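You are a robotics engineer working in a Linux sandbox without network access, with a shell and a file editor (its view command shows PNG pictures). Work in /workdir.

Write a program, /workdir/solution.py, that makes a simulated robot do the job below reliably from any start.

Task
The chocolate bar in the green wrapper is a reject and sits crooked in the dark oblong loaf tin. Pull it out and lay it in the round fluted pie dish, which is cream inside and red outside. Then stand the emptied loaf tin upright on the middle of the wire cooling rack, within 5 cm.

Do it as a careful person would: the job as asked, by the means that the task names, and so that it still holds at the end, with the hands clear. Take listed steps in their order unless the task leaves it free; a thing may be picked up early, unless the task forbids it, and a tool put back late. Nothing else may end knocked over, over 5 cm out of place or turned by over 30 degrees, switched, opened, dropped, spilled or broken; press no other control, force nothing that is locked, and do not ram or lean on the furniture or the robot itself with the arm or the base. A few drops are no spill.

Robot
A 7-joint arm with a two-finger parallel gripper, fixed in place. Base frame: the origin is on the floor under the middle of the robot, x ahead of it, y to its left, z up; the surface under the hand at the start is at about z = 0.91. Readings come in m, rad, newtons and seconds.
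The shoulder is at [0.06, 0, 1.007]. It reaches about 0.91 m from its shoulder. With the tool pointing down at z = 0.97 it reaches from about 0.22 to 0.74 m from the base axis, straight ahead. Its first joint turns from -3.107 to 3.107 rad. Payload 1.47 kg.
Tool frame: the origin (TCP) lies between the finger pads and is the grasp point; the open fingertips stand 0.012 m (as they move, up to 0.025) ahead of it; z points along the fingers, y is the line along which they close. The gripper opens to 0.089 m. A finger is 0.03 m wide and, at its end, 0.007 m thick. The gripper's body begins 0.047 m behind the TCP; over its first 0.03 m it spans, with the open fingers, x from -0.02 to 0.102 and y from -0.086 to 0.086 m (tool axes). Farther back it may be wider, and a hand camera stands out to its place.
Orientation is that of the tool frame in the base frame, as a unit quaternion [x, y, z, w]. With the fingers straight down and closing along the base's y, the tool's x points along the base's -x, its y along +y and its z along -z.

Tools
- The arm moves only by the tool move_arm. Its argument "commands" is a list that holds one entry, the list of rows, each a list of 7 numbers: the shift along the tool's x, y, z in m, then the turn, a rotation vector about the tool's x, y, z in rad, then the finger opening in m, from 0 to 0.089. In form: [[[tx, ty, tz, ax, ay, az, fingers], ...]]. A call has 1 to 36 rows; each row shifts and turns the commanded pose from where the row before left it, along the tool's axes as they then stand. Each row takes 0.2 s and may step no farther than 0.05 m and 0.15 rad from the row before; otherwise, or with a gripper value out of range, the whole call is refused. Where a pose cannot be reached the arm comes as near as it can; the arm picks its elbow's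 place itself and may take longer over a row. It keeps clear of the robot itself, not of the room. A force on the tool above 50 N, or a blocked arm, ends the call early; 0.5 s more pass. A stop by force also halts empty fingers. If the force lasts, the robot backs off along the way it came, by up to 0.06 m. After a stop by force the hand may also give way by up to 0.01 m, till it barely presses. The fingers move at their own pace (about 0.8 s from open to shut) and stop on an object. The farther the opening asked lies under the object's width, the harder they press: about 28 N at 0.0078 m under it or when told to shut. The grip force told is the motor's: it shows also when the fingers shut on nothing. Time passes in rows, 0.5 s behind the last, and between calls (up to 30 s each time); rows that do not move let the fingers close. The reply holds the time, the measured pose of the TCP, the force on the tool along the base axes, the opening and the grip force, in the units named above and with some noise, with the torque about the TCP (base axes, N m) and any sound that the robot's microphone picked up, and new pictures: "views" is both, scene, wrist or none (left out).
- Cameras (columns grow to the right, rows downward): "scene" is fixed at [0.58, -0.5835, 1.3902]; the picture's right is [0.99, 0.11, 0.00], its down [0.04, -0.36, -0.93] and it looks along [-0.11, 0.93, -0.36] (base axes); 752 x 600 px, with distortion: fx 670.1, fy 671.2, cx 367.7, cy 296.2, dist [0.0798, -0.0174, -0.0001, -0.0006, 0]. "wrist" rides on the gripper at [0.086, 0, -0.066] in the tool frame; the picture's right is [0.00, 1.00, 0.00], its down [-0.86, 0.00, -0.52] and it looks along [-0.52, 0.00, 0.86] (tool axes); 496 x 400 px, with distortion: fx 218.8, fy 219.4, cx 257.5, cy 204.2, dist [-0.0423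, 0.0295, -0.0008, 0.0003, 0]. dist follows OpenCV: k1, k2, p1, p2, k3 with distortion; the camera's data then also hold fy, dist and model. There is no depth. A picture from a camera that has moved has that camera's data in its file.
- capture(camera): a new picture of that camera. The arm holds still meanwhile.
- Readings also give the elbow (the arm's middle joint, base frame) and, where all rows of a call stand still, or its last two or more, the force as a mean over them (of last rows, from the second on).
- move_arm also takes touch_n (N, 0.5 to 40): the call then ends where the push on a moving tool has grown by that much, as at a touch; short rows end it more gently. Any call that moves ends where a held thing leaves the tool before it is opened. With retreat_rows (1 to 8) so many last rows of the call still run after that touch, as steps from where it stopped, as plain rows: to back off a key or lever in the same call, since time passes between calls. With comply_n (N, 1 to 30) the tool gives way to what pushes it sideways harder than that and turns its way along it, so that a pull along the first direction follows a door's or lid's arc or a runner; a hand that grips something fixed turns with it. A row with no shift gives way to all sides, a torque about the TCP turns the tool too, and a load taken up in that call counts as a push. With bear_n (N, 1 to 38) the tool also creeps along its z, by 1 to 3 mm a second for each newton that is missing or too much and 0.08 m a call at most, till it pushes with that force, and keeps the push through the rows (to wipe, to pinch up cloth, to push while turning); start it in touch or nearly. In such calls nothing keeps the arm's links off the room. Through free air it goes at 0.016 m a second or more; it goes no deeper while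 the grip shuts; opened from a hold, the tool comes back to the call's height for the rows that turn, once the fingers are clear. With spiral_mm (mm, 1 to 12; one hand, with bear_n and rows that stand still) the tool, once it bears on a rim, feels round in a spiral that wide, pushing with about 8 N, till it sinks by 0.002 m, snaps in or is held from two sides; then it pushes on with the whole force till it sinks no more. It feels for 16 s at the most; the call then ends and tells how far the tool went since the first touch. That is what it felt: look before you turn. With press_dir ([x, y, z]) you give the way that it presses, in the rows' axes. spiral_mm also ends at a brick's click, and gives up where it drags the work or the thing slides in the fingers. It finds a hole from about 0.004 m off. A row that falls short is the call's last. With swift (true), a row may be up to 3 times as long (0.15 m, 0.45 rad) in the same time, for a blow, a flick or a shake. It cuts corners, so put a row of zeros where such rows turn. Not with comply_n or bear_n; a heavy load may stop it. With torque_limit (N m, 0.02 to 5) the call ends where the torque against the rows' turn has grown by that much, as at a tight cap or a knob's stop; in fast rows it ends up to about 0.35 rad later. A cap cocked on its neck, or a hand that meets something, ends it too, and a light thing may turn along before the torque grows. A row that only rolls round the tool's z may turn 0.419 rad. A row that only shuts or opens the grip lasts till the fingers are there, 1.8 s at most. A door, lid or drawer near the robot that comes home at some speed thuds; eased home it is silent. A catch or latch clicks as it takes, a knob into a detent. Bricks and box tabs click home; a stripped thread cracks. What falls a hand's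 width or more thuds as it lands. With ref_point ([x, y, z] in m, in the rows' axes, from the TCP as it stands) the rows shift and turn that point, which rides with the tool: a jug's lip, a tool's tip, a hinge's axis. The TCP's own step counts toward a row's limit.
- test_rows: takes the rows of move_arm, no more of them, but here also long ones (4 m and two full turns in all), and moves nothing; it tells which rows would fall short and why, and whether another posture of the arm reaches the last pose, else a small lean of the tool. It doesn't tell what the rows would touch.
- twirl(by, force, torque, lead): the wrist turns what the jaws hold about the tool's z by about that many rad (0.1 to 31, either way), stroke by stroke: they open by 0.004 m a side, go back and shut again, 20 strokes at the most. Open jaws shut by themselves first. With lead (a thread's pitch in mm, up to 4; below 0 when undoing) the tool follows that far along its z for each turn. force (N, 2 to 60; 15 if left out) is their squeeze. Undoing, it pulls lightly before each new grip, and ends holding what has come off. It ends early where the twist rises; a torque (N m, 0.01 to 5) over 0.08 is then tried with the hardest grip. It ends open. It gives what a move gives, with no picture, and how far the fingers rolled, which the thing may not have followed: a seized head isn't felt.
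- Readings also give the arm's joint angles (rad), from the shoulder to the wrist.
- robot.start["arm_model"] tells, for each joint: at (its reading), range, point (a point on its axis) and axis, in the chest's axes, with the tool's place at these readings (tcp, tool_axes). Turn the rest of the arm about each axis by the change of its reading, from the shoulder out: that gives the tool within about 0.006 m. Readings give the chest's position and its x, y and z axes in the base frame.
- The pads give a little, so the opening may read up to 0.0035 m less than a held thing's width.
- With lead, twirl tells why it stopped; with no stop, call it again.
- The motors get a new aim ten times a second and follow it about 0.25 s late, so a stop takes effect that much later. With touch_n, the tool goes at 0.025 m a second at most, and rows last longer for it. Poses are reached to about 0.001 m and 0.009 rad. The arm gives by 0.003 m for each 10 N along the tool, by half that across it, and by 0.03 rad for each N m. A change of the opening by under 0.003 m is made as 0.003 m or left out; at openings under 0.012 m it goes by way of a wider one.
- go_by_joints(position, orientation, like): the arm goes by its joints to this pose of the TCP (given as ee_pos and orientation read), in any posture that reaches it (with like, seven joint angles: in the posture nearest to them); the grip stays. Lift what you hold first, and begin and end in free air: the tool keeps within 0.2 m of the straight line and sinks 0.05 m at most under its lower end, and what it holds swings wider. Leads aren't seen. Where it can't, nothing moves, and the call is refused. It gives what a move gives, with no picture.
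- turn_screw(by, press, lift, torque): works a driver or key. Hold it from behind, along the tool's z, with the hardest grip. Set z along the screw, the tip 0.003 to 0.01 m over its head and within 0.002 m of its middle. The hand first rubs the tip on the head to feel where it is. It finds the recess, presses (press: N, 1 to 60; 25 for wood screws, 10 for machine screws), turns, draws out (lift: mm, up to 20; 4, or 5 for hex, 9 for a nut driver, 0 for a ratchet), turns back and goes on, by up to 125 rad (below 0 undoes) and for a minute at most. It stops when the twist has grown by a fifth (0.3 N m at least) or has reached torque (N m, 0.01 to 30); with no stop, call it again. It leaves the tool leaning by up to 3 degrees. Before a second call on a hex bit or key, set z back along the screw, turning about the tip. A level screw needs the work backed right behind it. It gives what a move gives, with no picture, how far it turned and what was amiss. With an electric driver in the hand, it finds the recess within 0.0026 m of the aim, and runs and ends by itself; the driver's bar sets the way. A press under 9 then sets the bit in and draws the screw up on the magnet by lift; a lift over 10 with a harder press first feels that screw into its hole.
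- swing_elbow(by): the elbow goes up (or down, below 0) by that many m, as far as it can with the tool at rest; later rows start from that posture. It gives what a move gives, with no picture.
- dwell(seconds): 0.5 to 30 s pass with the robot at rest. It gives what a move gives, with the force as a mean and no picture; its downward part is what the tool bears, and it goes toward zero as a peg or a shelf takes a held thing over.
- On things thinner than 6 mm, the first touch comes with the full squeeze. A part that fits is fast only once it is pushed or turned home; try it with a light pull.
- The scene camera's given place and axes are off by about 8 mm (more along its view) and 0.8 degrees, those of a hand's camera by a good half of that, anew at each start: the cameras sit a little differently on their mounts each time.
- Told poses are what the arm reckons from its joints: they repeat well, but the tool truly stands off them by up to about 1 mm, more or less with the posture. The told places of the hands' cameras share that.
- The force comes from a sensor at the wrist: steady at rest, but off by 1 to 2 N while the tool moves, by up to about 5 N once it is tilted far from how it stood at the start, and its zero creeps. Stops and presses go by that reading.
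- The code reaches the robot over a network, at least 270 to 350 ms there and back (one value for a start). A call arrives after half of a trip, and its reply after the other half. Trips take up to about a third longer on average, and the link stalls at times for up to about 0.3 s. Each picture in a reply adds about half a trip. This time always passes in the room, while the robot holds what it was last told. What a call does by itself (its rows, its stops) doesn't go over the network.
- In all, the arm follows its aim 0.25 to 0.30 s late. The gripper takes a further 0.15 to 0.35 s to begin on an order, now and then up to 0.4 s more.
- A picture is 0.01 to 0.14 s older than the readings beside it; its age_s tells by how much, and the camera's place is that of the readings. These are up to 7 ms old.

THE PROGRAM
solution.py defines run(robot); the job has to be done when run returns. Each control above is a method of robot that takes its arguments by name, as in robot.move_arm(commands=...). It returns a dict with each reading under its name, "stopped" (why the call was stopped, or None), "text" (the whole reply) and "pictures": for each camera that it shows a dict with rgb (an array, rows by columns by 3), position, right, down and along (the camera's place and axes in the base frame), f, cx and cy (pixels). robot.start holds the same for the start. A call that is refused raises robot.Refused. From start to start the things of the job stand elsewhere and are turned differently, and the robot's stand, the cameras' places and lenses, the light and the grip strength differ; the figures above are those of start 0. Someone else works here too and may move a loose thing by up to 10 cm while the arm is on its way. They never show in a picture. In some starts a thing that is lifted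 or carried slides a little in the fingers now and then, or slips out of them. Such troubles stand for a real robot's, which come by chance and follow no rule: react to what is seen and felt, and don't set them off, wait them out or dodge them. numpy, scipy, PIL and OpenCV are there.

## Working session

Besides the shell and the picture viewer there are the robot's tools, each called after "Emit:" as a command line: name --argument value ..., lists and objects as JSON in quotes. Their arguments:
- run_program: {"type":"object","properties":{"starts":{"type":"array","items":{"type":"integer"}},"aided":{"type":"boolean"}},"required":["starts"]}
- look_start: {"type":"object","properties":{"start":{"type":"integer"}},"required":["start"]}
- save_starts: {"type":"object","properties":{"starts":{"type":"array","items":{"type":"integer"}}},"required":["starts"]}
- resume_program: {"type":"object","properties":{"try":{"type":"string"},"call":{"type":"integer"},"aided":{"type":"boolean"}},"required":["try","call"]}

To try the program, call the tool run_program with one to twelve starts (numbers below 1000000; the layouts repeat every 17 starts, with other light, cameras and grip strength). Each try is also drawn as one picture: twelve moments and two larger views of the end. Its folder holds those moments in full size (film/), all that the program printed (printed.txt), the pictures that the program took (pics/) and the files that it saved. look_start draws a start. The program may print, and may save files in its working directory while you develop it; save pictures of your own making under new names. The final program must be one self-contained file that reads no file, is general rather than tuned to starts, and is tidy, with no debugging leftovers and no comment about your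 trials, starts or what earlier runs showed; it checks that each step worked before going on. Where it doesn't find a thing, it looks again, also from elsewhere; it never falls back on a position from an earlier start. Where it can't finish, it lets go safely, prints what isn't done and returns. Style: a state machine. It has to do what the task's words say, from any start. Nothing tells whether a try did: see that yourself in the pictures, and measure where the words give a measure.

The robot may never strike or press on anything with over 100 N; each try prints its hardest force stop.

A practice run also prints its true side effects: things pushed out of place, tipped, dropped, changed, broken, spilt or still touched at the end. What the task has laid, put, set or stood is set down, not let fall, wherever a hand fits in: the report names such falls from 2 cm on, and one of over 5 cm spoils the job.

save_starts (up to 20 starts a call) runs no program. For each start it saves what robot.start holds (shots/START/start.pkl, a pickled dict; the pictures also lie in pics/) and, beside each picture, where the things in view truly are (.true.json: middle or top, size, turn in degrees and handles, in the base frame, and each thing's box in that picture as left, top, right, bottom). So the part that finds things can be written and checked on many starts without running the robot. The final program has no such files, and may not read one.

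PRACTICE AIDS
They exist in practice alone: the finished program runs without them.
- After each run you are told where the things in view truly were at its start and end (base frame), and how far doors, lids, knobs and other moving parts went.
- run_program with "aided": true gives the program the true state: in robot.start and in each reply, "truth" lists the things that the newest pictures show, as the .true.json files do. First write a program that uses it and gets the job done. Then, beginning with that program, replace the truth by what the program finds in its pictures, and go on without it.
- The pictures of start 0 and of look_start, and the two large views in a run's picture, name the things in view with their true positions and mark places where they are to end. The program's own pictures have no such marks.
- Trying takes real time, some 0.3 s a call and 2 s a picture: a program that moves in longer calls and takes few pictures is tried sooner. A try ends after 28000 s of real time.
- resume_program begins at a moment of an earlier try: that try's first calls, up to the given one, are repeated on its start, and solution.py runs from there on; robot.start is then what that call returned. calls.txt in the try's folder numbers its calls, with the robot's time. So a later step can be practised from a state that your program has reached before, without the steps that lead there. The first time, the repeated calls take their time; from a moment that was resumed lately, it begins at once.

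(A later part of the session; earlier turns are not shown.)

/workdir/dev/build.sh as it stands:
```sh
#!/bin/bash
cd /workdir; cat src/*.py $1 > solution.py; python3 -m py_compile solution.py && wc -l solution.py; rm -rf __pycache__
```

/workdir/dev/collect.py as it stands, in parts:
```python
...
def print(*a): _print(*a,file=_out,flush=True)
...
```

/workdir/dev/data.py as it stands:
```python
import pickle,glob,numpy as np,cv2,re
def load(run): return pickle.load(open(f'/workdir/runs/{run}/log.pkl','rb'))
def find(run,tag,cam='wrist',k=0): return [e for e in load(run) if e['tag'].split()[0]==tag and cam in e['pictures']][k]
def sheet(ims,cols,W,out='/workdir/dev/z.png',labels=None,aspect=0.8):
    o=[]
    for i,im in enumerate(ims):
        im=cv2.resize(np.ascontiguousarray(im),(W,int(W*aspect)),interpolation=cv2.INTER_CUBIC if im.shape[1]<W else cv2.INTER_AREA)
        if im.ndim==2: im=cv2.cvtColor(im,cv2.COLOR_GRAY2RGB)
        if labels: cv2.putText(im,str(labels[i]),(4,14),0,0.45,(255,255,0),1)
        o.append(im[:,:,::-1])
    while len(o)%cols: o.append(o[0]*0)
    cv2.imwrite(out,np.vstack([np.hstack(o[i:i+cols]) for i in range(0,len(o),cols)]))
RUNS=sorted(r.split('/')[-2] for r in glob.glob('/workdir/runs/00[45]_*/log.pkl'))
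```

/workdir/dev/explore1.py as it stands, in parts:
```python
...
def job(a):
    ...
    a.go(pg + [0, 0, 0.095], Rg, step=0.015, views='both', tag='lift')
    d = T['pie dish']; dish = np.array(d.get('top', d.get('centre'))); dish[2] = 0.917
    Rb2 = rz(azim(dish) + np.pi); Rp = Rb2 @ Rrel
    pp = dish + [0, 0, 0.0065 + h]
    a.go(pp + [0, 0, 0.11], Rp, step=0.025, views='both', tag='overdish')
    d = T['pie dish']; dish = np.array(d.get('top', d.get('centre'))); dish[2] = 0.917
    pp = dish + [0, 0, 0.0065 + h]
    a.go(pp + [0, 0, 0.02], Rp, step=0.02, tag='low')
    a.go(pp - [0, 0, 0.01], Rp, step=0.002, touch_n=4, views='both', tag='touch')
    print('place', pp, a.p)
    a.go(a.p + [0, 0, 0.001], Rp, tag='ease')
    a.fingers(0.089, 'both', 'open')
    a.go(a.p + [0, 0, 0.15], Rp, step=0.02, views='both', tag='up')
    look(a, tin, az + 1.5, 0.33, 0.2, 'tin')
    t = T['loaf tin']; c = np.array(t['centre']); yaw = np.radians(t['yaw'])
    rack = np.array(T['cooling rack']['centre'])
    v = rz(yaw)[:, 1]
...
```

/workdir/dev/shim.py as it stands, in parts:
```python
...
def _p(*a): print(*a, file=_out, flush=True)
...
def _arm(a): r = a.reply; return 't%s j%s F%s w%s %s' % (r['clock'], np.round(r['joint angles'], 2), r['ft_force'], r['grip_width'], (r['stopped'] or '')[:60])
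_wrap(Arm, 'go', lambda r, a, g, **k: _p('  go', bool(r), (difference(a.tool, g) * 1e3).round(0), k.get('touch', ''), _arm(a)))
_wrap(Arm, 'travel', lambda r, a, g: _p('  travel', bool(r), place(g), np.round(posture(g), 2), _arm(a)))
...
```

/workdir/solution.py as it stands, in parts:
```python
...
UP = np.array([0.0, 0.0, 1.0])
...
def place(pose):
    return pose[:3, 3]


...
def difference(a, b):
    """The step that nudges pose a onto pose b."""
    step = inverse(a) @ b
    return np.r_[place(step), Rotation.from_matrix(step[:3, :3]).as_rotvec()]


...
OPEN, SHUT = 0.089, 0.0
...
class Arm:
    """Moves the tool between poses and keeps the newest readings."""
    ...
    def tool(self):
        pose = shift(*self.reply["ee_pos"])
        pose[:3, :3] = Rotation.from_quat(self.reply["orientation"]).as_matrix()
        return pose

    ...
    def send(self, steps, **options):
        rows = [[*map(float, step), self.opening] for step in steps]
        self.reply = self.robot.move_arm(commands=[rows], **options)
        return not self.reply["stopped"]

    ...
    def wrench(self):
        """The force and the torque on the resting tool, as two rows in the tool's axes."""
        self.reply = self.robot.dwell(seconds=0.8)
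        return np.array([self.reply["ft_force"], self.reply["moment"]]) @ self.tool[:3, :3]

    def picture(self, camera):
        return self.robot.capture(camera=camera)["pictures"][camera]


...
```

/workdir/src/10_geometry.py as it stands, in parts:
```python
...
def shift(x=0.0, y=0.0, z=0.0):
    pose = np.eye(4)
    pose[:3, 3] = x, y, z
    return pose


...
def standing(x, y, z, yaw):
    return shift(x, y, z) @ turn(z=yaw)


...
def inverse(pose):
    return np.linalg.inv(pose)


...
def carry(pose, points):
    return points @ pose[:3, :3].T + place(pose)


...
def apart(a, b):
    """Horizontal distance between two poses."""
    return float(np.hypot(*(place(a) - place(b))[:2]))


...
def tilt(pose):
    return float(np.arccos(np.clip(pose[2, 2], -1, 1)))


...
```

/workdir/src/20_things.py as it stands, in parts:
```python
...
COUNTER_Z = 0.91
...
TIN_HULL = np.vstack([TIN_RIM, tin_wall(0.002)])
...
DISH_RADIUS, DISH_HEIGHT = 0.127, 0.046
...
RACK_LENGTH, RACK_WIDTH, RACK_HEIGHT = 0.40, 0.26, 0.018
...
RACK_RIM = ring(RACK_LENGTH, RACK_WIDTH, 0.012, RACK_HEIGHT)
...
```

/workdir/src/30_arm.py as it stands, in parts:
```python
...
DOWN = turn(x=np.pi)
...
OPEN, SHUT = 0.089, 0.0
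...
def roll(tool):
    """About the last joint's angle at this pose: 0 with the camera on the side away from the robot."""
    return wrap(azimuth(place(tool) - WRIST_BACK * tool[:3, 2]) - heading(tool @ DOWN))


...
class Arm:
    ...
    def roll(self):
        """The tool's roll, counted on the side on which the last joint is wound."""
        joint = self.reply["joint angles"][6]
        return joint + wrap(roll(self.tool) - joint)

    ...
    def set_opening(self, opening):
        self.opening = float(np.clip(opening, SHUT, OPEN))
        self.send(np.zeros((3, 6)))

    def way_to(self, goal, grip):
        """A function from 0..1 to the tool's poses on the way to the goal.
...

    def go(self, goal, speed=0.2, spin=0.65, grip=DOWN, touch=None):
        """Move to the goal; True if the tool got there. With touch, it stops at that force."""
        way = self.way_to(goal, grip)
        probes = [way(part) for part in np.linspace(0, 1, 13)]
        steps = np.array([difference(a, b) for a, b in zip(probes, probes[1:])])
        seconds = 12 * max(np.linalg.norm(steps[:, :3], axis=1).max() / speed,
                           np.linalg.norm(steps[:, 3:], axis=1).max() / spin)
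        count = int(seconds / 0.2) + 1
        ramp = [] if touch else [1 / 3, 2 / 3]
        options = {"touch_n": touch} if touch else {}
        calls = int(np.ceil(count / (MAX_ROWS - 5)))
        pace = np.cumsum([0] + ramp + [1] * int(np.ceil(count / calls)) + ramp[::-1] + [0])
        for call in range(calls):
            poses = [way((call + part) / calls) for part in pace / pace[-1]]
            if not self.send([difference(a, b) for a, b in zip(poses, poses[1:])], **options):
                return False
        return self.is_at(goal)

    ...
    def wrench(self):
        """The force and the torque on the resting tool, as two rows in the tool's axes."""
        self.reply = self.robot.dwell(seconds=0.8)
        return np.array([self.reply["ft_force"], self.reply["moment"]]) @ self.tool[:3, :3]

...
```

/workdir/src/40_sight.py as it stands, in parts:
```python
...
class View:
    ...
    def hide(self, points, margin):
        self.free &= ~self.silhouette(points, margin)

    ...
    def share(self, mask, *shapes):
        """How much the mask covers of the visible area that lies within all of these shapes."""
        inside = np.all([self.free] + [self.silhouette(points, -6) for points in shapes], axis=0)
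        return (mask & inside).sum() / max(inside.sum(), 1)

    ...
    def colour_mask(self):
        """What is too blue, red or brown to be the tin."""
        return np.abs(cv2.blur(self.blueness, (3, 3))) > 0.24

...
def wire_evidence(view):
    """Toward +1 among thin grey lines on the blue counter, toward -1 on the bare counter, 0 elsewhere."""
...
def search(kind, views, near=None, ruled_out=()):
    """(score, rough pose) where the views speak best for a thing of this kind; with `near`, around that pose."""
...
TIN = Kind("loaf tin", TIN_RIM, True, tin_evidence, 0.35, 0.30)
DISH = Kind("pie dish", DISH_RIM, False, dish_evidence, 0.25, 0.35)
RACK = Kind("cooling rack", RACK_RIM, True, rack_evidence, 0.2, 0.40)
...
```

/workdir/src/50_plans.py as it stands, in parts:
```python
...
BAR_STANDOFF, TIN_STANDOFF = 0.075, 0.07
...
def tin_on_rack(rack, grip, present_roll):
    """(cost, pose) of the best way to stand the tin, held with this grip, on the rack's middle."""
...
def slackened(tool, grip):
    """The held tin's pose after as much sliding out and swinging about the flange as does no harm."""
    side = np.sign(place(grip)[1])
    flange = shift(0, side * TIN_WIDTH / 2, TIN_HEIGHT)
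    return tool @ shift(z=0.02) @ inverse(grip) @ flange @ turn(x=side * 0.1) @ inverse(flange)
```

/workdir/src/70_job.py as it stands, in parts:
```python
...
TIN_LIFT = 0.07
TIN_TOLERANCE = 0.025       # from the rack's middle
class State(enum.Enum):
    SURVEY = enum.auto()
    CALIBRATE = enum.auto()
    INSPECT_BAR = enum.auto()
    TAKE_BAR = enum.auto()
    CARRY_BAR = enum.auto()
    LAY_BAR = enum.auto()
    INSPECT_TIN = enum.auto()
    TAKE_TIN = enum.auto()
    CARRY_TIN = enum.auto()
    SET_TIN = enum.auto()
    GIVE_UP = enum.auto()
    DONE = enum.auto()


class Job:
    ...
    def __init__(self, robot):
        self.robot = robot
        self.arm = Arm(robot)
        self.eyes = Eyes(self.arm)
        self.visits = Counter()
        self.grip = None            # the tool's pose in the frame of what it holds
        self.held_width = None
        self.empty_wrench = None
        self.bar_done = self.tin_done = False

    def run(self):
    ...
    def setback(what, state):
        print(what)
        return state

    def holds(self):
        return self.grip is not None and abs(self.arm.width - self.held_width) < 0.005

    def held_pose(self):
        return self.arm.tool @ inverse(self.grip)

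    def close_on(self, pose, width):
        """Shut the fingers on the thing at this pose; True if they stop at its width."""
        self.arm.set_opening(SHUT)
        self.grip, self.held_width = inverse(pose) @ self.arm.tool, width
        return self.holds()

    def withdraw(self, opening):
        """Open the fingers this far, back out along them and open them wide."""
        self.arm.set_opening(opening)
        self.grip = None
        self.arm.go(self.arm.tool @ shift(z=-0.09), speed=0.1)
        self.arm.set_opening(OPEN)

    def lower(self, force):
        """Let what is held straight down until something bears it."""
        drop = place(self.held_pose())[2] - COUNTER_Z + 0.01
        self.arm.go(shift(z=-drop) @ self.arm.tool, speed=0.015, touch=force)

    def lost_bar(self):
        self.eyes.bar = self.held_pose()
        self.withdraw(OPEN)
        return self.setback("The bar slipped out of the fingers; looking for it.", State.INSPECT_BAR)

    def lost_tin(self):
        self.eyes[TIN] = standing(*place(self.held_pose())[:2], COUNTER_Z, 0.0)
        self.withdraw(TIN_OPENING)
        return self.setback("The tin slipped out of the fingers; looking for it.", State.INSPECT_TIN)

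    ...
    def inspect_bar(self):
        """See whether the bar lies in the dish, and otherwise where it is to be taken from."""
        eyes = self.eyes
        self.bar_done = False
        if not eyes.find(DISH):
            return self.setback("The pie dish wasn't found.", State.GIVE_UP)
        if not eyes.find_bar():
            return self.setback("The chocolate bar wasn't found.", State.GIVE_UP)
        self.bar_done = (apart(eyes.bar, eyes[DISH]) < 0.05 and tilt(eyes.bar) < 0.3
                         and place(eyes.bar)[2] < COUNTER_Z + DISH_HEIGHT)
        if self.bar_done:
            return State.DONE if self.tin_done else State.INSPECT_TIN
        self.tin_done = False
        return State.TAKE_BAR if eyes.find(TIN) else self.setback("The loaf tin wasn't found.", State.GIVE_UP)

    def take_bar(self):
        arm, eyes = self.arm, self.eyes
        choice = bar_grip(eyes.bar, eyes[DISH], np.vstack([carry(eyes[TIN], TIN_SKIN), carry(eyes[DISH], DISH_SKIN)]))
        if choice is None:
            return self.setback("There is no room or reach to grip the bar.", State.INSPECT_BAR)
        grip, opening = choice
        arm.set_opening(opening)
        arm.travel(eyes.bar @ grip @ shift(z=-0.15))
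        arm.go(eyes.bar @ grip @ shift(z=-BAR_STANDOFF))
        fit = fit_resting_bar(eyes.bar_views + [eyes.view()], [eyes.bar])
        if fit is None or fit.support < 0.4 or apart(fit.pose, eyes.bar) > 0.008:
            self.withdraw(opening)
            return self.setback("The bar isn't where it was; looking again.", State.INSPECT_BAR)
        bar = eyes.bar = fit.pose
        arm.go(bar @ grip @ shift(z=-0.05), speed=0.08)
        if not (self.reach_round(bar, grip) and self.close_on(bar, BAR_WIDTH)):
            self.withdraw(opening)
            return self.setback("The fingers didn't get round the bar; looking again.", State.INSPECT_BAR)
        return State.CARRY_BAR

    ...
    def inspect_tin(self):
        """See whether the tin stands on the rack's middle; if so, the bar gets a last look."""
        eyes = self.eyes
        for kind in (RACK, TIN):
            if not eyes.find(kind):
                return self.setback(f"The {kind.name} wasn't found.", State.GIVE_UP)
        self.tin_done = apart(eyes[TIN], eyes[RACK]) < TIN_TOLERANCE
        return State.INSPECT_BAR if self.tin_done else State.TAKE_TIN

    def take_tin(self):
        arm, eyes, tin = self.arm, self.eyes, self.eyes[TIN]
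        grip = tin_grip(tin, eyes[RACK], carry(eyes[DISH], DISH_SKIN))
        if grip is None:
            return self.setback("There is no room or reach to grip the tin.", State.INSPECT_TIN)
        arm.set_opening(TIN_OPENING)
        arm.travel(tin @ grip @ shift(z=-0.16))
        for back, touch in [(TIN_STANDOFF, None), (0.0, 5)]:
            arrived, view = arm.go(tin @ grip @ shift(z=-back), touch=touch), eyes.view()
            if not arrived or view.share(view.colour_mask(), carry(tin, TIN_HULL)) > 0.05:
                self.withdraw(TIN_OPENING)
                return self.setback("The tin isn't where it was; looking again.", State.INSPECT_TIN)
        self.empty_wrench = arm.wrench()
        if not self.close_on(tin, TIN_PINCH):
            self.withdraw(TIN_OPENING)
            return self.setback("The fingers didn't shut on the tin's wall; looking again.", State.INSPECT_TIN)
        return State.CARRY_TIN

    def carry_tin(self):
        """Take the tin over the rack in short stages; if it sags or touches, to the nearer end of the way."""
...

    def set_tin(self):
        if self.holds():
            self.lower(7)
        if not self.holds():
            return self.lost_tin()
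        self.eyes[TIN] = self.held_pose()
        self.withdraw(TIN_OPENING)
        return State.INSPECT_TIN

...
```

```bash
cd /workdir && cat dev/lib.py | head -40; ls runs/009_start164 runs/009_start164/film; cat > /tmp/t1.py <<'E'
import sys,pickle,glob
exec(''.join(open(f).read() for f in sorted(glob.glob('/workdir/src/*.py'))))
np.set_printoptions(precision=4,suppress=True)
d=pickle.load(open('/workdir/runs/009_start164/log2.pkl','rb'))
ims=[]
for i in (28,29,34,40):
    e=d['log'][i]; ims.append(np.asarray(e['pictures']['wrist']['rgb']))
im=np.vstack([np.hstack(ims[:2]),np.hstack(ims[2:])])
cv2.imwrite('/tmp/v1.png',im[:,:,::-1])
E
python3 /tmp/t1.py
```

```text
import glob
from data import *
exec(''.join(open(f).read() for f in sorted(glob.glob('/workdir/src/[1-5]*.py'))))
np.set_printoptions(precision=4,suppress=True,linewidth=200)
def thing(T,n):
    t=T[n]
    if n=='chocolate bar': return standing(*t['centre'],np.radians(t['yaw']))@turn(y=-np.radians(t['tilt']))
    c=t.get('centre',t.get('top'))
    return standing(c[0],c[1],t['foot_top_z'][0] if n=='loaf tin' else 0.91,np.radians(t['yaw']))
def mk(e,mount,cam='wrist'):
    v=View(e['pictures'][cam],mount)
    if cam=='wrist': v.hide_hand(e['tool'],e['width'])
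    p=e['pictures'][cam]
    v.rgb=cv2.undistort(p['rgb'],np.array([[p['f'],0,p['cx']],[0,p['fy'],p['cy']],[0,0,1]]),p['dist'])
    return v
def draw(v,items,S=2):
    im=v.rgb.copy(); im[~v.free]=im[~v.free]//2+60
    im=cv2.resize(im,None,fx=S,fy=S,interpolation=cv2.INTER_CUBIC)
    for pts,col in items: cv2.polylines(im,[np.round((v.outline(pts)+.5)*S*8-4).astype(np.int32)],True,col,1,cv2.LINE_AA,3)
    return im
def tags(run):
    d={}
    for e in load(run):
        for c in e['pictures']: d.setdefault(e['tag'].split()[0]+('' if c=='wrist' else '_s'),e)
    return d
runs/009_start164:
calls.txt
film
film.png
log2.pkl
out.txt
pics
printed.txt
solution.py

runs/009_start164/film:
00_0s.png
01_20s.png
02_40s.png
03_65s.png
04_84s.png
05_102s.png
06_125s.png
07_149s.png
08_179s.png
09_232s.png
10_271s.png
11_315s.png
```

View /tmp/v1.png

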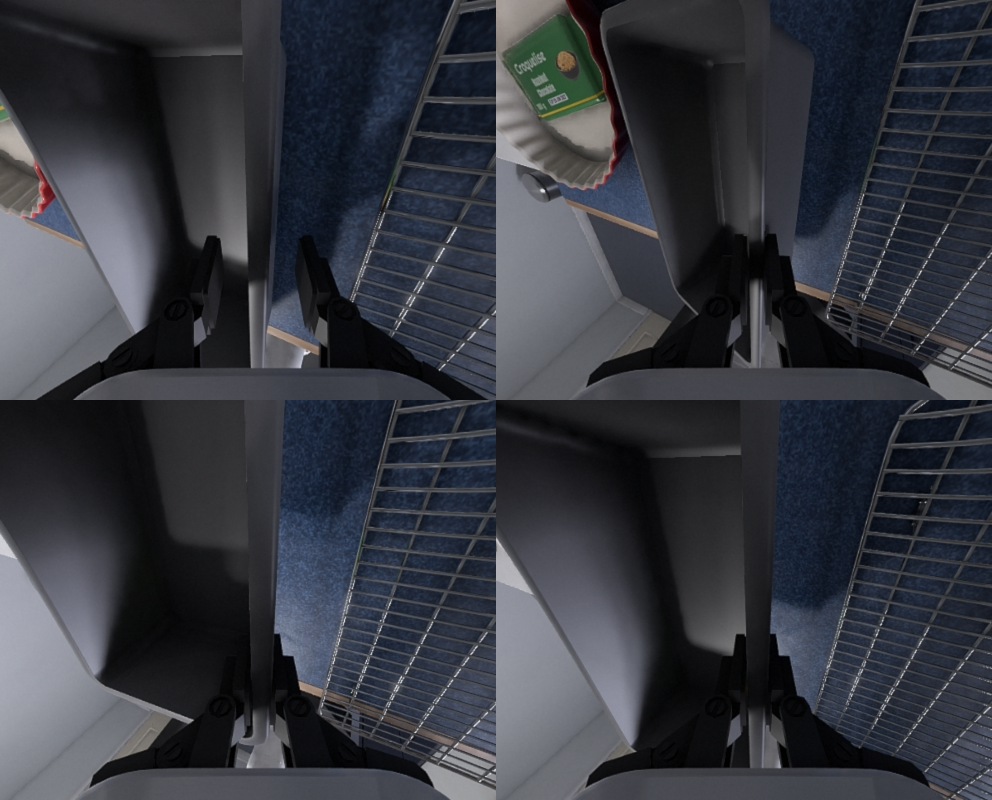

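```bash
cd /workdir && awk 'NR>=84 && NR<=98' runs/009_start164/calls.txt | cut -c1-220; cp solution.py /tmp/keep_solution.py
cat > dev/test_sag.py <<'E'


np.set_printoptions(precision=4, suppress=True, linewidth=200)
def run(robot):
    arm = Arm(robot); arm.opening = SHUT
    def show(t): print(t, np.round(place(arm.tool),4), np.round(difference(t0, arm.tool)[3:],3), arm.reply['ft_force'], arm.reply['moment'], arm.width, arm.reply['stopped'])
    t0 = arm.tool
    show('start')
    down = arm.tool[:3,:3].T @ -UP
    arm.send([np.r_[down*0.003,0,0,0]]*27, touch_n=7, comply_n=2)
    show('after'); print(arm.reply['text'][:600])
    arm.picture('wrist'); arm.picture('scene')
    arm.wrench(); show('rest')
E
cat src/*.py dev/test_sag.py > solution.py
```

```text
84 165.2 s move_arm
85 168.7 s move_arm
86 169.0 s capture
87 170.9 s dwell
88 173.6 s move_arm
89 175.8 s move_arm
90 178.7 s move_arm
91 181.1 s move_arm
92 183.3 s move_arm
93 185.5 s go_by_joints
94 185.8 s capture
95 189.3 s go_by_joints
96 189.6 s capture
97 192.5 s move_arm
98 194.6 s go_by_joints
```

Emit:
resume_program --try "009_start164" --call 87

```text
start 164: the program ran to its end; ended at 177 s after 4 calls; force stops 0; side effects: loaf tin is still touched; picture: runs/010_start164/film.png
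truly, at the start (base frame, m): chocolate bar middle [0.352, 0.35, 0.964], turned -42.0 degrees; pie dish top [0.212, 0.594, 0.917], turned -45.0 degrees; loaf tin middle [0.336, 0.364, 0.945], turned 48.0 degrees; rack top [0.525, 0.222, 0.928], turned 48.0 degrees; pie dish middle [0.212, 0.594, 0.932], turned -45.0 degrees; cooker oven dial middle [-0.066, 0.63, 0.857], turned to 0.0 degrees (shut 0.0, open 260.0); cooker-side drawer middle [0.23, 0.555, 0.771], slid to 0.0 (shut 0.0, open 0.38)
truly, at the end (base frame, m): chocolate bar middle [0.216, 0.593, 0.924], turned -29.0 degrees; pie dish top [0.212, 0.594, 0.917], turned -45.0 degrees; loaf tin middle [0.33, 0.366, 0.945], turned 48.0 degrees; rack top [0.525, 0.222, 0.928], turned 48.0 degrees; cooling rack middle [0.525, 0.222, 0.919], turned 48.0 degrees; corner drawer middle [0.488, 0.297, 0.77], slid to 0.0 (shut 0.0, open 0.38); pie dish middle [0.212, 0.594, 0.932], turned -45.0 degrees; cooker-side drawer middle [0.23, 0.555, 0.771], slid to 0.0 (shut 0.0, open 0.38)
truly, parts that move: cooker oven dial turns from 0 (shut) to 260 (open) degrees: 0 at the start, 0 to 0 on the way, 0 at the end; cooker-side drawer slides from 0 (shut) to 380 (open) mm: 0 at the start, 0 to 0 on the way, 0 at the end; corner drawer slides from 0 (shut) to 380 (open) mm: 0 at the start, 0 to 0 on the way, 0 at the end
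start [0.3784 0.3256 1.0357] [0. 0. 0.] [-0.4, -0.2, -3.1] [-0.13, -0.26, -0.02] 0.0099 None
after [0.3787 0.3251 0.9871] [ 0.045 -0.006 -0.006] [-0.6, -0.6, -0.3] [0.02, -0.14, -0.06] 0.0104 stopped in row 19: the force on the tool changed by as much as was asked; the commanded pose now lies on the row's line, as far along as the tool got
clock: 173.9
ee_pos: [0.3787, 0.3251, 0.9871]
orientation: [0.89, 0.399, -0.089, -0.201]
ft_force: [-0.6, -0.6, -0.3]
moment: [0.02, -0.14, -0.06]
grip_width: 0.0104
gripper_force: 27.7
joint angles: [0.436, 0.009, 0.154, 2.004, 0.447, 1.276, -0.417]
elbow: [0.1058, 0.0298, 1.3001]
joints allow a turn about the tool's z of: [3.316, -2.618]
chest position: [0.0001, -0.0, 1.0071]
chest axes: [[1.0, 0.0, 0.0], [0.0, 1.0, 0.0], [0.0, 0.0, 1.0]]
stopped in row 19: the force on the tool changed by as much as was asked; the commanded pose now lies on the row's line, as far along as the tool got
rest [0.3789 0.3253 0.9873] [ 0.043 -0.007 -0.007] [-1.0, 0.1, -1.2] [-0.04, -0.12, -0.01] 0.0104 None
```

```bash
cd /workdir && python3 - <<'E'
p='src/30_arm.py'; s=open(p).read()
s=s.replace('''    def go(self, goal, speed=0.2, spin=0.65, grip=DOWN, touch=None):
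        """Move to the goal; True if the tool got there. With touch, it stops at that force."""''','''    def go(self, goal, speed=0.2, spin=0.65, grip=DOWN, **feel):
        """Move to the goal; True if the tool got there. `feel` holds move_arm's force options."""''')
s=s.replace('''        ramp = [] if touch else [1 / 3, 2 / 3]
        options = {"touch_n": touch} if touch else {}
''','''        ramp = [] if feel else [1 / 3, 2 / 3]
''')
s=s.replace("zip(poses, poses[1:])], **options):","zip(poses, poses[1:])], **feel):")
s=s.replace('''        """The force and the torque on the resting tool, as two rows in the tool's axes."""
        self.reply = self.robot.dwell(seconds=0.8)
        return np.array([self.reply["ft_force"], self.reply["moment"]]) @ self.tool[:3, :3]''','''        """The force and the torque on the resting tool, as two rows."""
        self.reply = self.robot.dwell(seconds=0.8)
        return np.array([self.reply["ft_force"], self.reply["moment"]])''')
open(p,'w').write(s)

p='src/70_job.py'; s=open(p).read()
s=s.replace("touch=4","touch_n=4")
s=s.replace("    TAKE_TIN = enum.auto()\n","    TAKE_TIN = enum.auto()\n    LIFT_TIN = enum.auto()\n")
s=s.replace('''        self.empty_wrench = None
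''','''        self.empty_wrench = None
        self.dropped = False        # what was last held fell, so it has to be set down anew
''')
s=s.replace('''        self.grip, self.held_width = inverse(pose) @ self.arm.tool, width
''','''        self.grip, self.held_width, self.dropped = inverse(pose) @ self.arm.tool, width, False
''')
s=s.replace('''        """Let what is held straight down until something bears it."""
        drop = place(self.held_pose())[2] - COUNTER_Z + 0.01
        self.arm.go(shift(z=-drop) @ self.arm.tool, speed=0.015, touch=force)
''','''        """Let what is held down until something bears it, giving way sideways so that it settles flat."""
        drop = place(self.held_pose())[2] - COUNTER_Z + 0.01
        self.arm.go(shift(z=-drop) @ self.arm.tool, speed=0.015, touch_n=force, comply_n=2)
''')
s=s.replace('''        self.eyes.bar = self.held_pose()
        self.withdraw(OPEN)
        return self.setback("The bar slipped''','''        self.eyes.bar, self.dropped = self.held_pose(), True
        self.withdraw(OPEN)
        return self.setback("The bar slipped''')
s=s.replace('''        self.eyes[TIN] = standing(*place(self.held_pose())[:2], COUNTER_Z, 0.0)
''','''        self.eyes[TIN], self.dropped = standing(*place(self.held_pose())[:2], COUNTER_Z, 0.0), True
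''')
s=s.replace('''        self.bar_done = (apart(eyes.bar, eyes[DISH]) < 0.05 and tilt(eyes.bar) < 0.3
                         and place(eyes.bar)[2] < COUNTER_Z + DISH_HEIGHT)
''','''        self.bar_done = (apart(eyes.bar, eyes[DISH]) < 0.05 and tilt(eyes.bar) < 0.3
                         and place(eyes.bar)[2] < COUNTER_Z + DISH_HEIGHT and not self.dropped)
''')
s=s.replace('''        if choice is None:
            return self.setback("There is no room or reach to grip the bar."''','''        if choice is None:
            self.dropped = False
            return self.setback("There is no room or reach to grip the bar."''')
s=s.replace('''        self.tin_done = apart(eyes[TIN], eyes[RACK]) < TIN_TOLERANCE
''','''        self.tin_done = apart(eyes[TIN], eyes[RACK]) < TIN_TOLERANCE and not self.dropped
''')
s=s.replace('''        if grip is None:
            return self.setback("There is no room or reach to grip the tin."''','''        if grip is None:
            self.dropped = False
            return self.setback("There is no room or reach to grip the tin."''')
s=s.replace('''        for back, touch in [(TIN_STANDOFF, None), (0.0, 5)]:
            arrived, view = arm.go(tin @ grip @ shift(z=-back), touch=touch), eyes.view()
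''','''        for back, feel in [(TIN_STANDOFF, {}), (0.0, {"touch_n": 5})]:
            arrived, view = arm.go(tin @ grip @ shift(z=-back), **feel), eyes.view()
''')
a=s.index("        return State.CARRY_TIN\n\n    def carry_tin"); b=s.index("    def set_tin")
s=s[:a]+'''        return State.LIFT_TIN

    def lift_tin(self):
        """Lift the tin and feel that the hand bears its weight where its middle should be."""
        arm = self.arm
        arm.go(shift(z=COUNTER_Z + TIN_LIFT - place(self.held_pose())[2]) @ arm.tool, speed=0.05)
        force, torque = arm.wrench() - self.empty_wrench
        if not self.holds():
            return self.lost_tin()
        weight = -force[2]
        bearing = shift(*place(arm.tool) + np.cross(torque, UP) / max(weight, 1.0))
        DEBUG('    lift', force, (place(bearing) - place(self.held_pose()))[:2] @ self.held_pose()[:2, :2])
        if weight < 2.5 or apart(bearing, self.held_pose()) > 0.04:
            return self.setback("The tin doesn't hang by its middle; setting it down.", State.SET_TIN)
        return State.CARRY_TIN

    def carry_tin(self):
        """Take the tin over the rack in short stages; if it sags or touches, to the nearer end of the way."""
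        arm, eyes = self.arm, self.eyes
        goal = shift(z=TIN_LIFT - RACK_HEIGHT) @ tin_on_rack(eyes[RACK], self.grip, arm.roll)[1] @ self.grip
        way = arm.way_to(goal, self.grip)
        stages = int(max(apart(self.held_pose(), eyes[RACK]) / 0.05, abs(roll(goal) - arm.roll) / 0.4)) + 1
        forces = [arm.wrench()[0]]
        for part in np.linspace(0, 1, stages + 1):
            if part > 0:
                arm.go(way(part), speed=0.1, spin=0.4, grip=self.grip)
            view = eyes.view()
            forces.append(arm.wrench()[0])
            DEBUG('    dF %.2f' % np.linalg.norm(forces[-1] - forces[-2]))
            if not self.holds():
                return self.lost_tin()
            if self.tin_sags(view) or np.linalg.norm(forces[-1] - forces[-2]) > 2.0:
                if 0 < part < 1:
                    arm.go(shift(z=0.04) @ arm.tool, speed=0.05)
                    arm.go(shift(z=0.04) @ way(round(part)), speed=0.08, spin=0.4, grip=self.grip)
                return self.setback("The tin doesn't hang level and free; setting it down.", State.SET_TIN)
        view.hide(carry(self.held_pose(), TIN_HULL), 10)
        if view.share(wire_evidence(view) < -0.5, carry(eyes[RACK], RACK_RIM)) > 0.2:
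            eyes[RACK] = search(RACK, [view], eyes[RACK])[1]
        if apart(eyes[RACK], self.held_pose()) > TIN_TOLERANCE:
            return self.setback("The rack isn't under the tin; following it.", State.CARRY_TIN)
        return State.SET_TIN

    def tin_sags(self, view):
        """Other colours show where the held tin should fill the picture."""
        places = self.held_pose(), slackened(self.arm.tool, self.grip)
        return view.share(view.colour_mask(), *(carry(tin, TIN_HULL) for tin in places)) > 0.05

'''+s[b:]
open(p,'w').write(s)
p='dev/shim.py'; s=open(p).read()
s=s.replace("k.get('touch', '')","k.get('touch_n', '')")
open(p,'w').write(s)
E
dev/build.sh dev/shim.py; grep -n "touch" src/*.py
```

```text
1291 solution.py
src/40_sight.py:314:    touching = sample(cv2.dilate(mask.astype(np.uint8), disc(9)), pixels) > 0.5 if len(pixels) else []
src/40_sight.py:315:    return pixels[touching] if np.sum(touching) >= 20 else None
src/70_job.py:90:        self.arm.go(shift(z=-drop) @ self.arm.tool, speed=0.015, touch_n=force, comply_n=2)
src/70_job.py:161:            return arm.go(tool, touch_n=4)
src/70_job.py:162:        arm.go(tool @ shift(z=-0.015), touch_n=4)
src/70_job.py:165:            arm.go(floor, speed=0.008, touch_n=4)
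src/70_job.py:231:        for back, feel in [(TIN_STANDOFF, {}), (0.0, {"touch_n": 5})]:
src/70_job.py:257:        """Take the tin over the rack in short stages; if it sags or touches, to the nearer end of the way."""
```

```bash
cd /workdir && cat > dev/stress.py <<'E'


_run0 = run
def run(robot):
    seed = int(np.asarray(robot.start['pictures']['scene']['rgb']).astype(np.int64).sum()) % 100000
    rng = np.random.default_rng(seed)
    plan = dict(bar=rng.uniform(0.15, 1.0), tin=int(rng.integers(1, 6)))
    _p('STRESS', plan); print('STRESS', plan)
    go0 = Arm.go
    def drop(arm):
        arm.set_opening(OPEN if arm.width > 0.05 else 0.04); arm.set_opening(SHUT); _p('STRESS dropped at', place(arm.tool))
    def go(arm, goal, **k):
        if k.get('speed') == 0.12 and plan['bar'] is not None:
            go0(arm, arm.way_to(goal, k['grip'])(plan['bar']), **k); plan['bar'] = None; drop(arm); return False
        r = go0(arm, goal, **k)
        if k.get('speed') == 0.1 and k.get('spin') == 0.4:
            plan['tin'] -= 1
            if plan['tin'] == 0: drop(arm)
        return r
    Arm.go = go
    _run0(robot)
E
dev/build.sh "dev/shim.py dev/stress.py"
```

```text
1312 solution.py
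```

Emit:
run_program --starts '[171,172,173,174,175,176,177,178]'

```text
start 171: the program ran to its end; ended at 105 s after 75 calls; force stops 0; side effects: none; picture: runs/011_start171/film.png
truly, at the start (base frame, m): chocolate bar middle [0.591, 0.525, 0.919], turned -137.0 degrees; pie dish top [0.678, 0.216, 0.917], turned -176.0 degrees; loaf tin middle [0.37, 0.056, 0.945], turned -97.0 degrees; rack top [0.575, -0.308, 0.928], turned -89.0 degrees; cooker oven dial middle [0.298, 0.442, 0.857], turned to 0.0 degrees (shut 0.0, open 260.0); pie dish middle [0.678, 0.216, 0.932], turned -176.0 degrees; cooker front right knob middle [0.298, 0.573, 0.857], turned to 180.0 degrees (shut 180.0, open 0.0); cooker-side drawer middle [0.455, 0.18, 0.771], slid to 0.0 (shut 0.0, open 0.38)
truly, at the end (base frame, m): chocolate bar middle [0.591, 0.525, 0.919], turned -137.0 degrees; pie dish top [0.678, 0.216, 0.917], turned -176.0 degrees; loaf tin middle [0.37, 0.056, 0.945], turned -97.0 degrees; rack top [0.575, -0.308, 0.928], turned -89.0 degrees; pie dish middle [0.678, 0.216, 0.932], turned -176.0 degrees
truly, parts that move: cooker oven dial turns from 0 (shut) to 260 (open) degrees: 0 at the start, 0 to 0 on the way, 0 at the end; cooker front right knob turns from 180 (shut) to 0 (open) degrees: 180 at the start, 180 to 180 on the way, 180 at the end; cooker-side drawer slides from 0 (shut) to 380 (open) mm: 0 at the start, 0 to 0 on the way, 0 at the end; microwave power dial turns from -60 (shut) to 60 (open) degrees: 60 at the start, 60 to 60 on the way, 60 at the end; microwave timer dial turns from 0 (shut) to 270 (open) degrees: 0 at the start, 0 to 0 on the way, 0 at the end; microwave door turns from 0 (shut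) to 92 (open) degrees: 0 at the start, 0 to 0 on the way, 0 at the end; corner drawer slides from 0 (shut) to 380 (open) mm: 0 at the start, 0 to 0 on the way, 0 at the end
STRESS {'bar': 0.30904002080563603, 'tin': 2}
The pie dish wasn't found.
Not done: the chocolate bar isn't known to lie in the pie dish.
Not done: the loaf tin isn't known to stand on the middle of the rack.

start 172: the program ran to its end; ended at 282 s after 154 calls; force stops 0; side effects: none; picture: runs/011_start172/film.png
truly, at the start (base frame, m): chocolate bar middle [0.352, 0.568, 0.964], turned -132.0 degrees; pie dish top [0.081, 0.528, 0.917], turned 46.0 degrees; loaf tin middle [0.367, 0.584, 0.945], turned -42.0 degrees; rack top [0.635, 0.236, 0.928], turned 134.0 degrees; pie dish middle [0.081, 0.528, 0.933], turned 46.0 degrees
truly, at the end (base frame, m): chocolate bar middle [0.082, 0.529, 0.924], turned -123.0 degrees; pie dish top [0.082, 0.528, 0.917], turned 46.0 degrees; loaf tin middle [0.636, 0.236, 0.963], turned -45.0 degrees; pie dish middle [0.082, 0.527, 0.933], turned 46.0 degrees; cooker-side drawer middle [0.195, 0.52, 0.771], slid to 0.0 (shut 0.0, open 0.38); cooker oven dial middle [-0.102, 0.594, 0.857], turned to 0.0 degrees (shut 0.0, open 260.0)
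truly, parts that move: cooker-side drawer slides from 0 (shut) to 380 (open) mm: 0 at the start, 0 to 0 on the way, 0 at the end; cooker oven dial turns from 0 (shut) to 260 (open) degrees: 0 at the start, 0 to 0 on the way, 0 at the end; corner drawer slides from 0 (shut) to 380 (open) mm: 0 at the start, 0 to 0 on the way, 0 at the end; cooker front right knob turns from 180 (shut) to 0 (open) degrees: 180 at the start, 180 to 180 on the way, 180 at the end; microwave power dial turns from -60 (shut) to 60 (open) degrees: 60 at the start, 60 to 60 on the way, 60 at the end; microwave timer dial turns from 0 (shut) to 270 (open) degrees: 0 at the start, 0 to 0 on the way, 0 at the end
STRESS {'bar': 0.3417312946894616, 'tin': 4}
The bar slipped out of the fingers; looking for it.
The tin slipped out of the fingers; looking for it.
Done: the bar lies in the dish and the tin stands on the middle of the rack.

start 173: the program ran to its end; ended at 322 s after 171 calls; force stops 0; side effects: chocolate was dropped, not set down; chocolate bar was let fall 10 cm into its place; picture: runs/011_start173/film.png
truly, at the start (base frame, m): chocolate bar middle [0.34, 0.381, 0.964], turned -45.0 degrees; pie dish top [0.16, 0.55, 0.917], turned -134.0 degrees; loaf tin middle [0.325, 0.396, 0.945], turned 45.0 degrees; rack top [0.573, 0.234, 0.928], turned -45.0 degrees; pie dish middle [0.16, 0.55, 0.932], turned -134.0 degrees
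truly, at the end (base frame, m): chocolate bar middle [0.162, 0.549, 0.924], turned -25.0 degrees; pie dish top [0.16, 0.55, 0.917], turned -134.0 degrees; loaf tin middle [0.572, 0.231, 0.963], turned -45.0 degrees; pie dish middle [0.16, 0.55, 0.932], turned -134.0 degrees; cooker oven dial middle [-0.102, 0.594, 0.857], turned to 0.0 degrees (shut 0.0, open 260.0); cooker-side drawer middle [0.195, 0.52, 0.771], slid to 0.0 (shut 0.0, open 0.38)
truly, parts that move: corner drawer slides from 0 (shut) to 380 (open) mm: 0 at the start, 0 to 0 on the way, 0 at the end; cooker-side drawer slides from 0 (shut) to 380 (open) mm: 0 at the start, 0 to 0 on the way, 0 at the end; cooker oven dial turns from 0 (shut) to 260 (open) degrees: 0 at the start, 0 to 0 on the way, 0 at the end; cooker front right knob turns from 180 (shut) to 0 (open) degrees: 180 at the start, 180 to 180 on the way, 180 at the end
STRESS {'bar': 0.9179344312736842, 'tin': 1}
The bar slipped out of the fingers; looking for it.
The tin slipped out of the fingers; looking for it.
The tin doesn't hang by its middle; setting it down.
Done: the bar lies in the dish and the tin stands on the middle of the rack.

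start 174: the program ran to its end; ended at 288 s after 156 calls; force stops 0; side effects: chocolate was dropped, not set down; chocolate bar was let fall 11 cm into its place; picture: runs/011_start174/film.png
truly, at the start (base frame, m): chocolate bar middle [0.45, 0.234, 0.964], turned -54.0 degrees; pie dish top [0.23, 0.593, 0.917], turned 146.0 degrees; loaf tin middle [0.438, 0.251, 0.945], turned 36.0 degrees; rack top [0.776, 0.105, 0.928], turned -39.0 degrees
truly, at the end (base frame, m): chocolate bar middle [0.23, 0.595, 0.924], turned -31.0 degrees; pie dish top [0.23, 0.593, 0.917], turned 146.0 degrees; loaf tin middle [0.775, 0.105, 0.963], turned -40.0 degrees; pie dish middle [0.23, 0.593, 0.932], turned 146.0 degrees; cooker-side drawer middle [0.23, 0.485, 0.771], slid to 0.0 (shut 0.0, open 0.38)
truly, parts that move: corner drawer slides from 0 (shut) to 380 (open) mm: 0 at the start, 0 to 0 on the way, 0 at the end; cooker oven dial turns from 0 (shut) to 260 (open) degrees: 0 at the start, 0 to 0 on the way, 0 at the end; cooker-side drawer slides from 0 (shut) to 380 (open) mm: 0 at the start, 0 to 0 on the way, 0 at the end; cooker front right knob turns from 180 (shut) to 0 (open) degrees: 180 at the start, 180 to 180 on the way, 180 at the end; microwave power dial turns from -60 (shut) to 60 (open) degrees: 60 at the start, 60 to 60 on the way, 60 at the end; microwave timer dial turns from 0 (shut) to 270 (open) degrees: 0 at the start, 0 to 0 on the way, 0 at the end; microwave door turns from 0 (shut) to 92 (open) degrees: 0 at the start, 0 to 0 on the way, 0 at the end
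STRESS {'bar': 0.9884274557192905, 'tin': 2}
The bar slipped out of the fingers; looking for it.
The tin slipped out of the fingers; looking for it.
Done: the bar lies in the dish and the tin stands on the middle of the rack.

start 175: the program ran to its end; ended at 264 s after 146 calls; force stops 0; side effects: none; picture: runs/011_start175/film.png
truly, at the start (base frame, m): chocolate bar middle [0.452, -0.411, 0.964], turned -135.0 degrees; pie dish top [0.608, -0.185, 0.917], turned -122.0 degrees; loaf tin middle [0.467, -0.396, 0.945], turned -45.0 degrees; rack top [0.253, -0.557, 0.928], turned 134.0 degrees; pie dish middle [0.608, -0.185, 0.932], turned -122.0 degrees; cooling rack middle [0.253, -0.557, 0.919], turned 134.0 degrees
truly, at the end (base frame, m): chocolate bar middle [0.609, -0.186, 0.924], turned -124.0 degrees; pie dish top [0.608, -0.185, 0.917], turned -122.0 degrees; loaf tin middle [0.249, -0.56, 0.963], turned -47.0 degrees; pie dish middle [0.608, -0.185, 0.932], turned -122.0 degrees; cooker oven dial middle [0.665, 0.031, 0.857], turned to 0.0 degrees (shut 0.0, open 260.0); cooker-side drawer middle [0.591, -0.266, 0.771], slid to 0.0 (shut 0.0, open 0.38); cooker front right knob middle [0.758, 0.124, 0.857], turned to 180.0 degrees (shut 180.0, open 0.0)
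truly, parts that move: cooker-side drawer slides from 0 (shut) to 380 (open) mm: 0 at the start, 0 to 0 on the way, 0 at the end; corner drawer slides from 0 (shut) to 380 (open) mm: 0 at the start, 0 to 0 on the way, 0 at the end; cooker oven dial turns from 0 (shut) to 260 (open) degrees: 0 at the start, 0 to 0 on the way, 0 at the end; cooker front right knob turns from 180 (shut) to 0 (open) degrees: 180 at the start, 180 to 180 on the way, 180 at the end
STRESS {'bar': 0.7677024631782752, 'tin': 2}
The bar slipped out of the fingers; looking for it.
The tin slipped out of the fingers; looking for it.
Done: the bar lies in the dish and the tin stands on the middle of the rack.

start 176: the program ran to its end; ended at 335 s after 171 calls; force stops 0; side effects: chocolate was dropped, not set down; chocolate bar was let fall 11 cm into its place; picture: runs/011_start176/film.png
truly, at the start (base frame, m): chocolate bar middle [0.34, 0.381, 0.964], turned -45.0 degrees; pie dish top [0.277, 0.679, 0.917], turned 58.0 degrees; loaf tin middle [0.325, 0.396, 0.945], turned 45.0 degrees; rack top [0.573, 0.234, 0.928], turned -45.0 degrees; cooling rack middle [0.573, 0.234, 0.919], turned -45.0 degrees; batter bowl middle [0.592, -0.2, 0.978], turned -21.0 degrees
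truly, at the end (base frame, m): chocolate bar middle [0.276, 0.68, 0.924], turned -93.0 degrees; pie dish top [0.277, 0.679, 0.917], turned 58.0 degrees; loaf tin middle [0.572, 0.233, 0.963], turned -45.0 degrees; pie dish middle [0.277, 0.679, 0.932], turned 58.0 degrees; cooker-side drawer middle [0.195, 0.52, 0.771], slid to 0.0 (shut 0.0, open 0.38)
truly, parts that move: corner drawer slides from 0 (shut) to 380 (open) mm: 0 at the start, 0 to 0 on the way, 0 at the end; cooker-side drawer slides from 0 (shut) to 380 (open) mm: 0 at the start, 0 to 0 on the way, 0 at the end; cooker oven dial turns from 0 (shut) to 260 (open) degrees: 0 at the start, 0 to 0 on the way, 0 at the end
STRESS {'bar': 0.9082195361603939, 'tin': 1}
The bar slipped out of the fingers; looking for it.
The tin doesn't hang by its middle; setting it down.
The tin slipped out of the fingers; looking for it.
Done: the bar lies in the dish and the tin stands on the middle of the rack.

start 177: the program ran to its end; ended at 312 s after 176 calls; force stops 0; side effects: none; picture: runs/011_start177/film.png
truly, at the start (base frame, m): chocolate bar middle [0.305, 0.416, 0.964], turned -45.0 degrees; pie dish top [0.16, 0.631, 0.917], turned -47.0 degrees; loaf tin middle [0.29, 0.431, 0.945], turned 45.0 degrees; rack top [0.622, 0.258, 0.928], turned 128.0 degrees; pie dish middle [0.16, 0.631, 0.932], turned -47.0 degrees; cooker-side drawer middle [0.159, 0.555, 0.771], slid to 0.0 (shut 0.0, open 0.38)
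truly, at the end (base frame, m): chocolate bar middle [0.16, 0.632, 0.924], turned -54.0 degrees; pie dish top [0.16, 0.631, 0.917], turned -47.0 degrees; loaf tin middle [0.626, 0.256, 0.963], turned -52.0 degrees; pie dish middle [0.16, 0.631, 0.932], turned -47.0 degrees
truly, parts that move: cooker-side drawer slides from 0 (shut) to 380 (open) mm: 0 at the start, 0 to 0 on the way, 0 at the end; corner drawer slides from 0 (shut) to 380 (open) mm: 0 at the start, 0 to 0 on the way, 0 at the end; cooker oven dial turns from 0 (shut) to 260 (open) degrees: 0 at the start, 0 to 0 on the way, 0 at the end; microwave power dial turns from -60 (shut) to 60 (open) degrees: 60 at the start, 60 to 60 on the way, 60 at the end; microwave timer dial turns from 0 (shut) to 270 (open) degrees: 0 at the start, 0 to 0 on the way, 0 at the end
STRESS {'bar': 0.5776365459954512, 'tin': 4}
The bar slipped out of the fingers; looking for it.
The bar slipped out of the fingers; looking for it.
The tin slipped out of the fingers; looking for it.
Done: the bar lies in the dish and the tin stands on the middle of the rack.

start 178: the program ran to its end; ended at 407 s after 226 calls; force stops 0; side effects: none; picture: runs/011_start178/film.png
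truly, at the start (base frame, m): chocolate bar middle [0.465, -0.022, 0.964], turned -90.0 degrees; pie dish top [0.51, 0.258, 0.917], turned 0.0 degrees; loaf tin middle [0.467, 0.0, 0.945], turned 0.0 degrees; rack top [0.429, -0.239, 0.928], turned -1.0 degrees; cooling rack middle [0.429, -0.239, 0.919], turned -1.0 degrees
truly, at the end (base frame, m): chocolate bar middle [0.511, 0.258, 0.924], turned -91.0 degrees; pie dish top [0.51, 0.258, 0.917], turned 0.0 degrees; loaf tin middle [0.432, -0.24, 0.963], turned -1.0 degrees; rack top [0.429, -0.239, 0.928], turned -1.0 degrees; pie dish middle [0.51, 0.258, 0.932], turned 0.0 degrees; cooker-side drawer middle [0.455, 0.18, 0.771], slid to 0.0 (shut 0.0, open 0.38); cooker oven dial middle [0.298, 0.442, 0.857], turned to 0.0 degrees (shut 0.0, open 260.0)
truly, parts that move: cooker-side drawer slides from 0 (shut) to 380 (open) mm: 0 at the start, 0 to 0 on the way, 0 at the end; cooker oven dial turns from 0 (shut) to 260 (open) degrees: 0 at the start, 0 to 0 on the way, 0 at the end; cooker front right knob turns from 180 (shut) to 0 (open) degrees: 180 at the start, 180 to 180 on the way, 180 at the end; microwave timer dial turns from 0 (shut) to 270 (open) degrees: 0 at the start, 0 to 0 on the way, 0 at the end; microwave power dial turns from -60 (shut) to 60 (open) degrees: 60 at the start, 60 to 60 on the way, 60 at the end
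STRESS {'bar': 0.8194474619691863, 'tin': 2}
The bar slipped out of the fingers; looking for it.
The bar slipped out of the fingers; looking for it.
The bar slipped out of the fingers; looking for it.
The bar slipped out of the fingers; looking for it.
The tin slipped out of the fingers; looking for it.
The tin slipped out of the fingers; looking for it.
Done: the bar lies in the dish and the tin stands on the middle of the rack.
```

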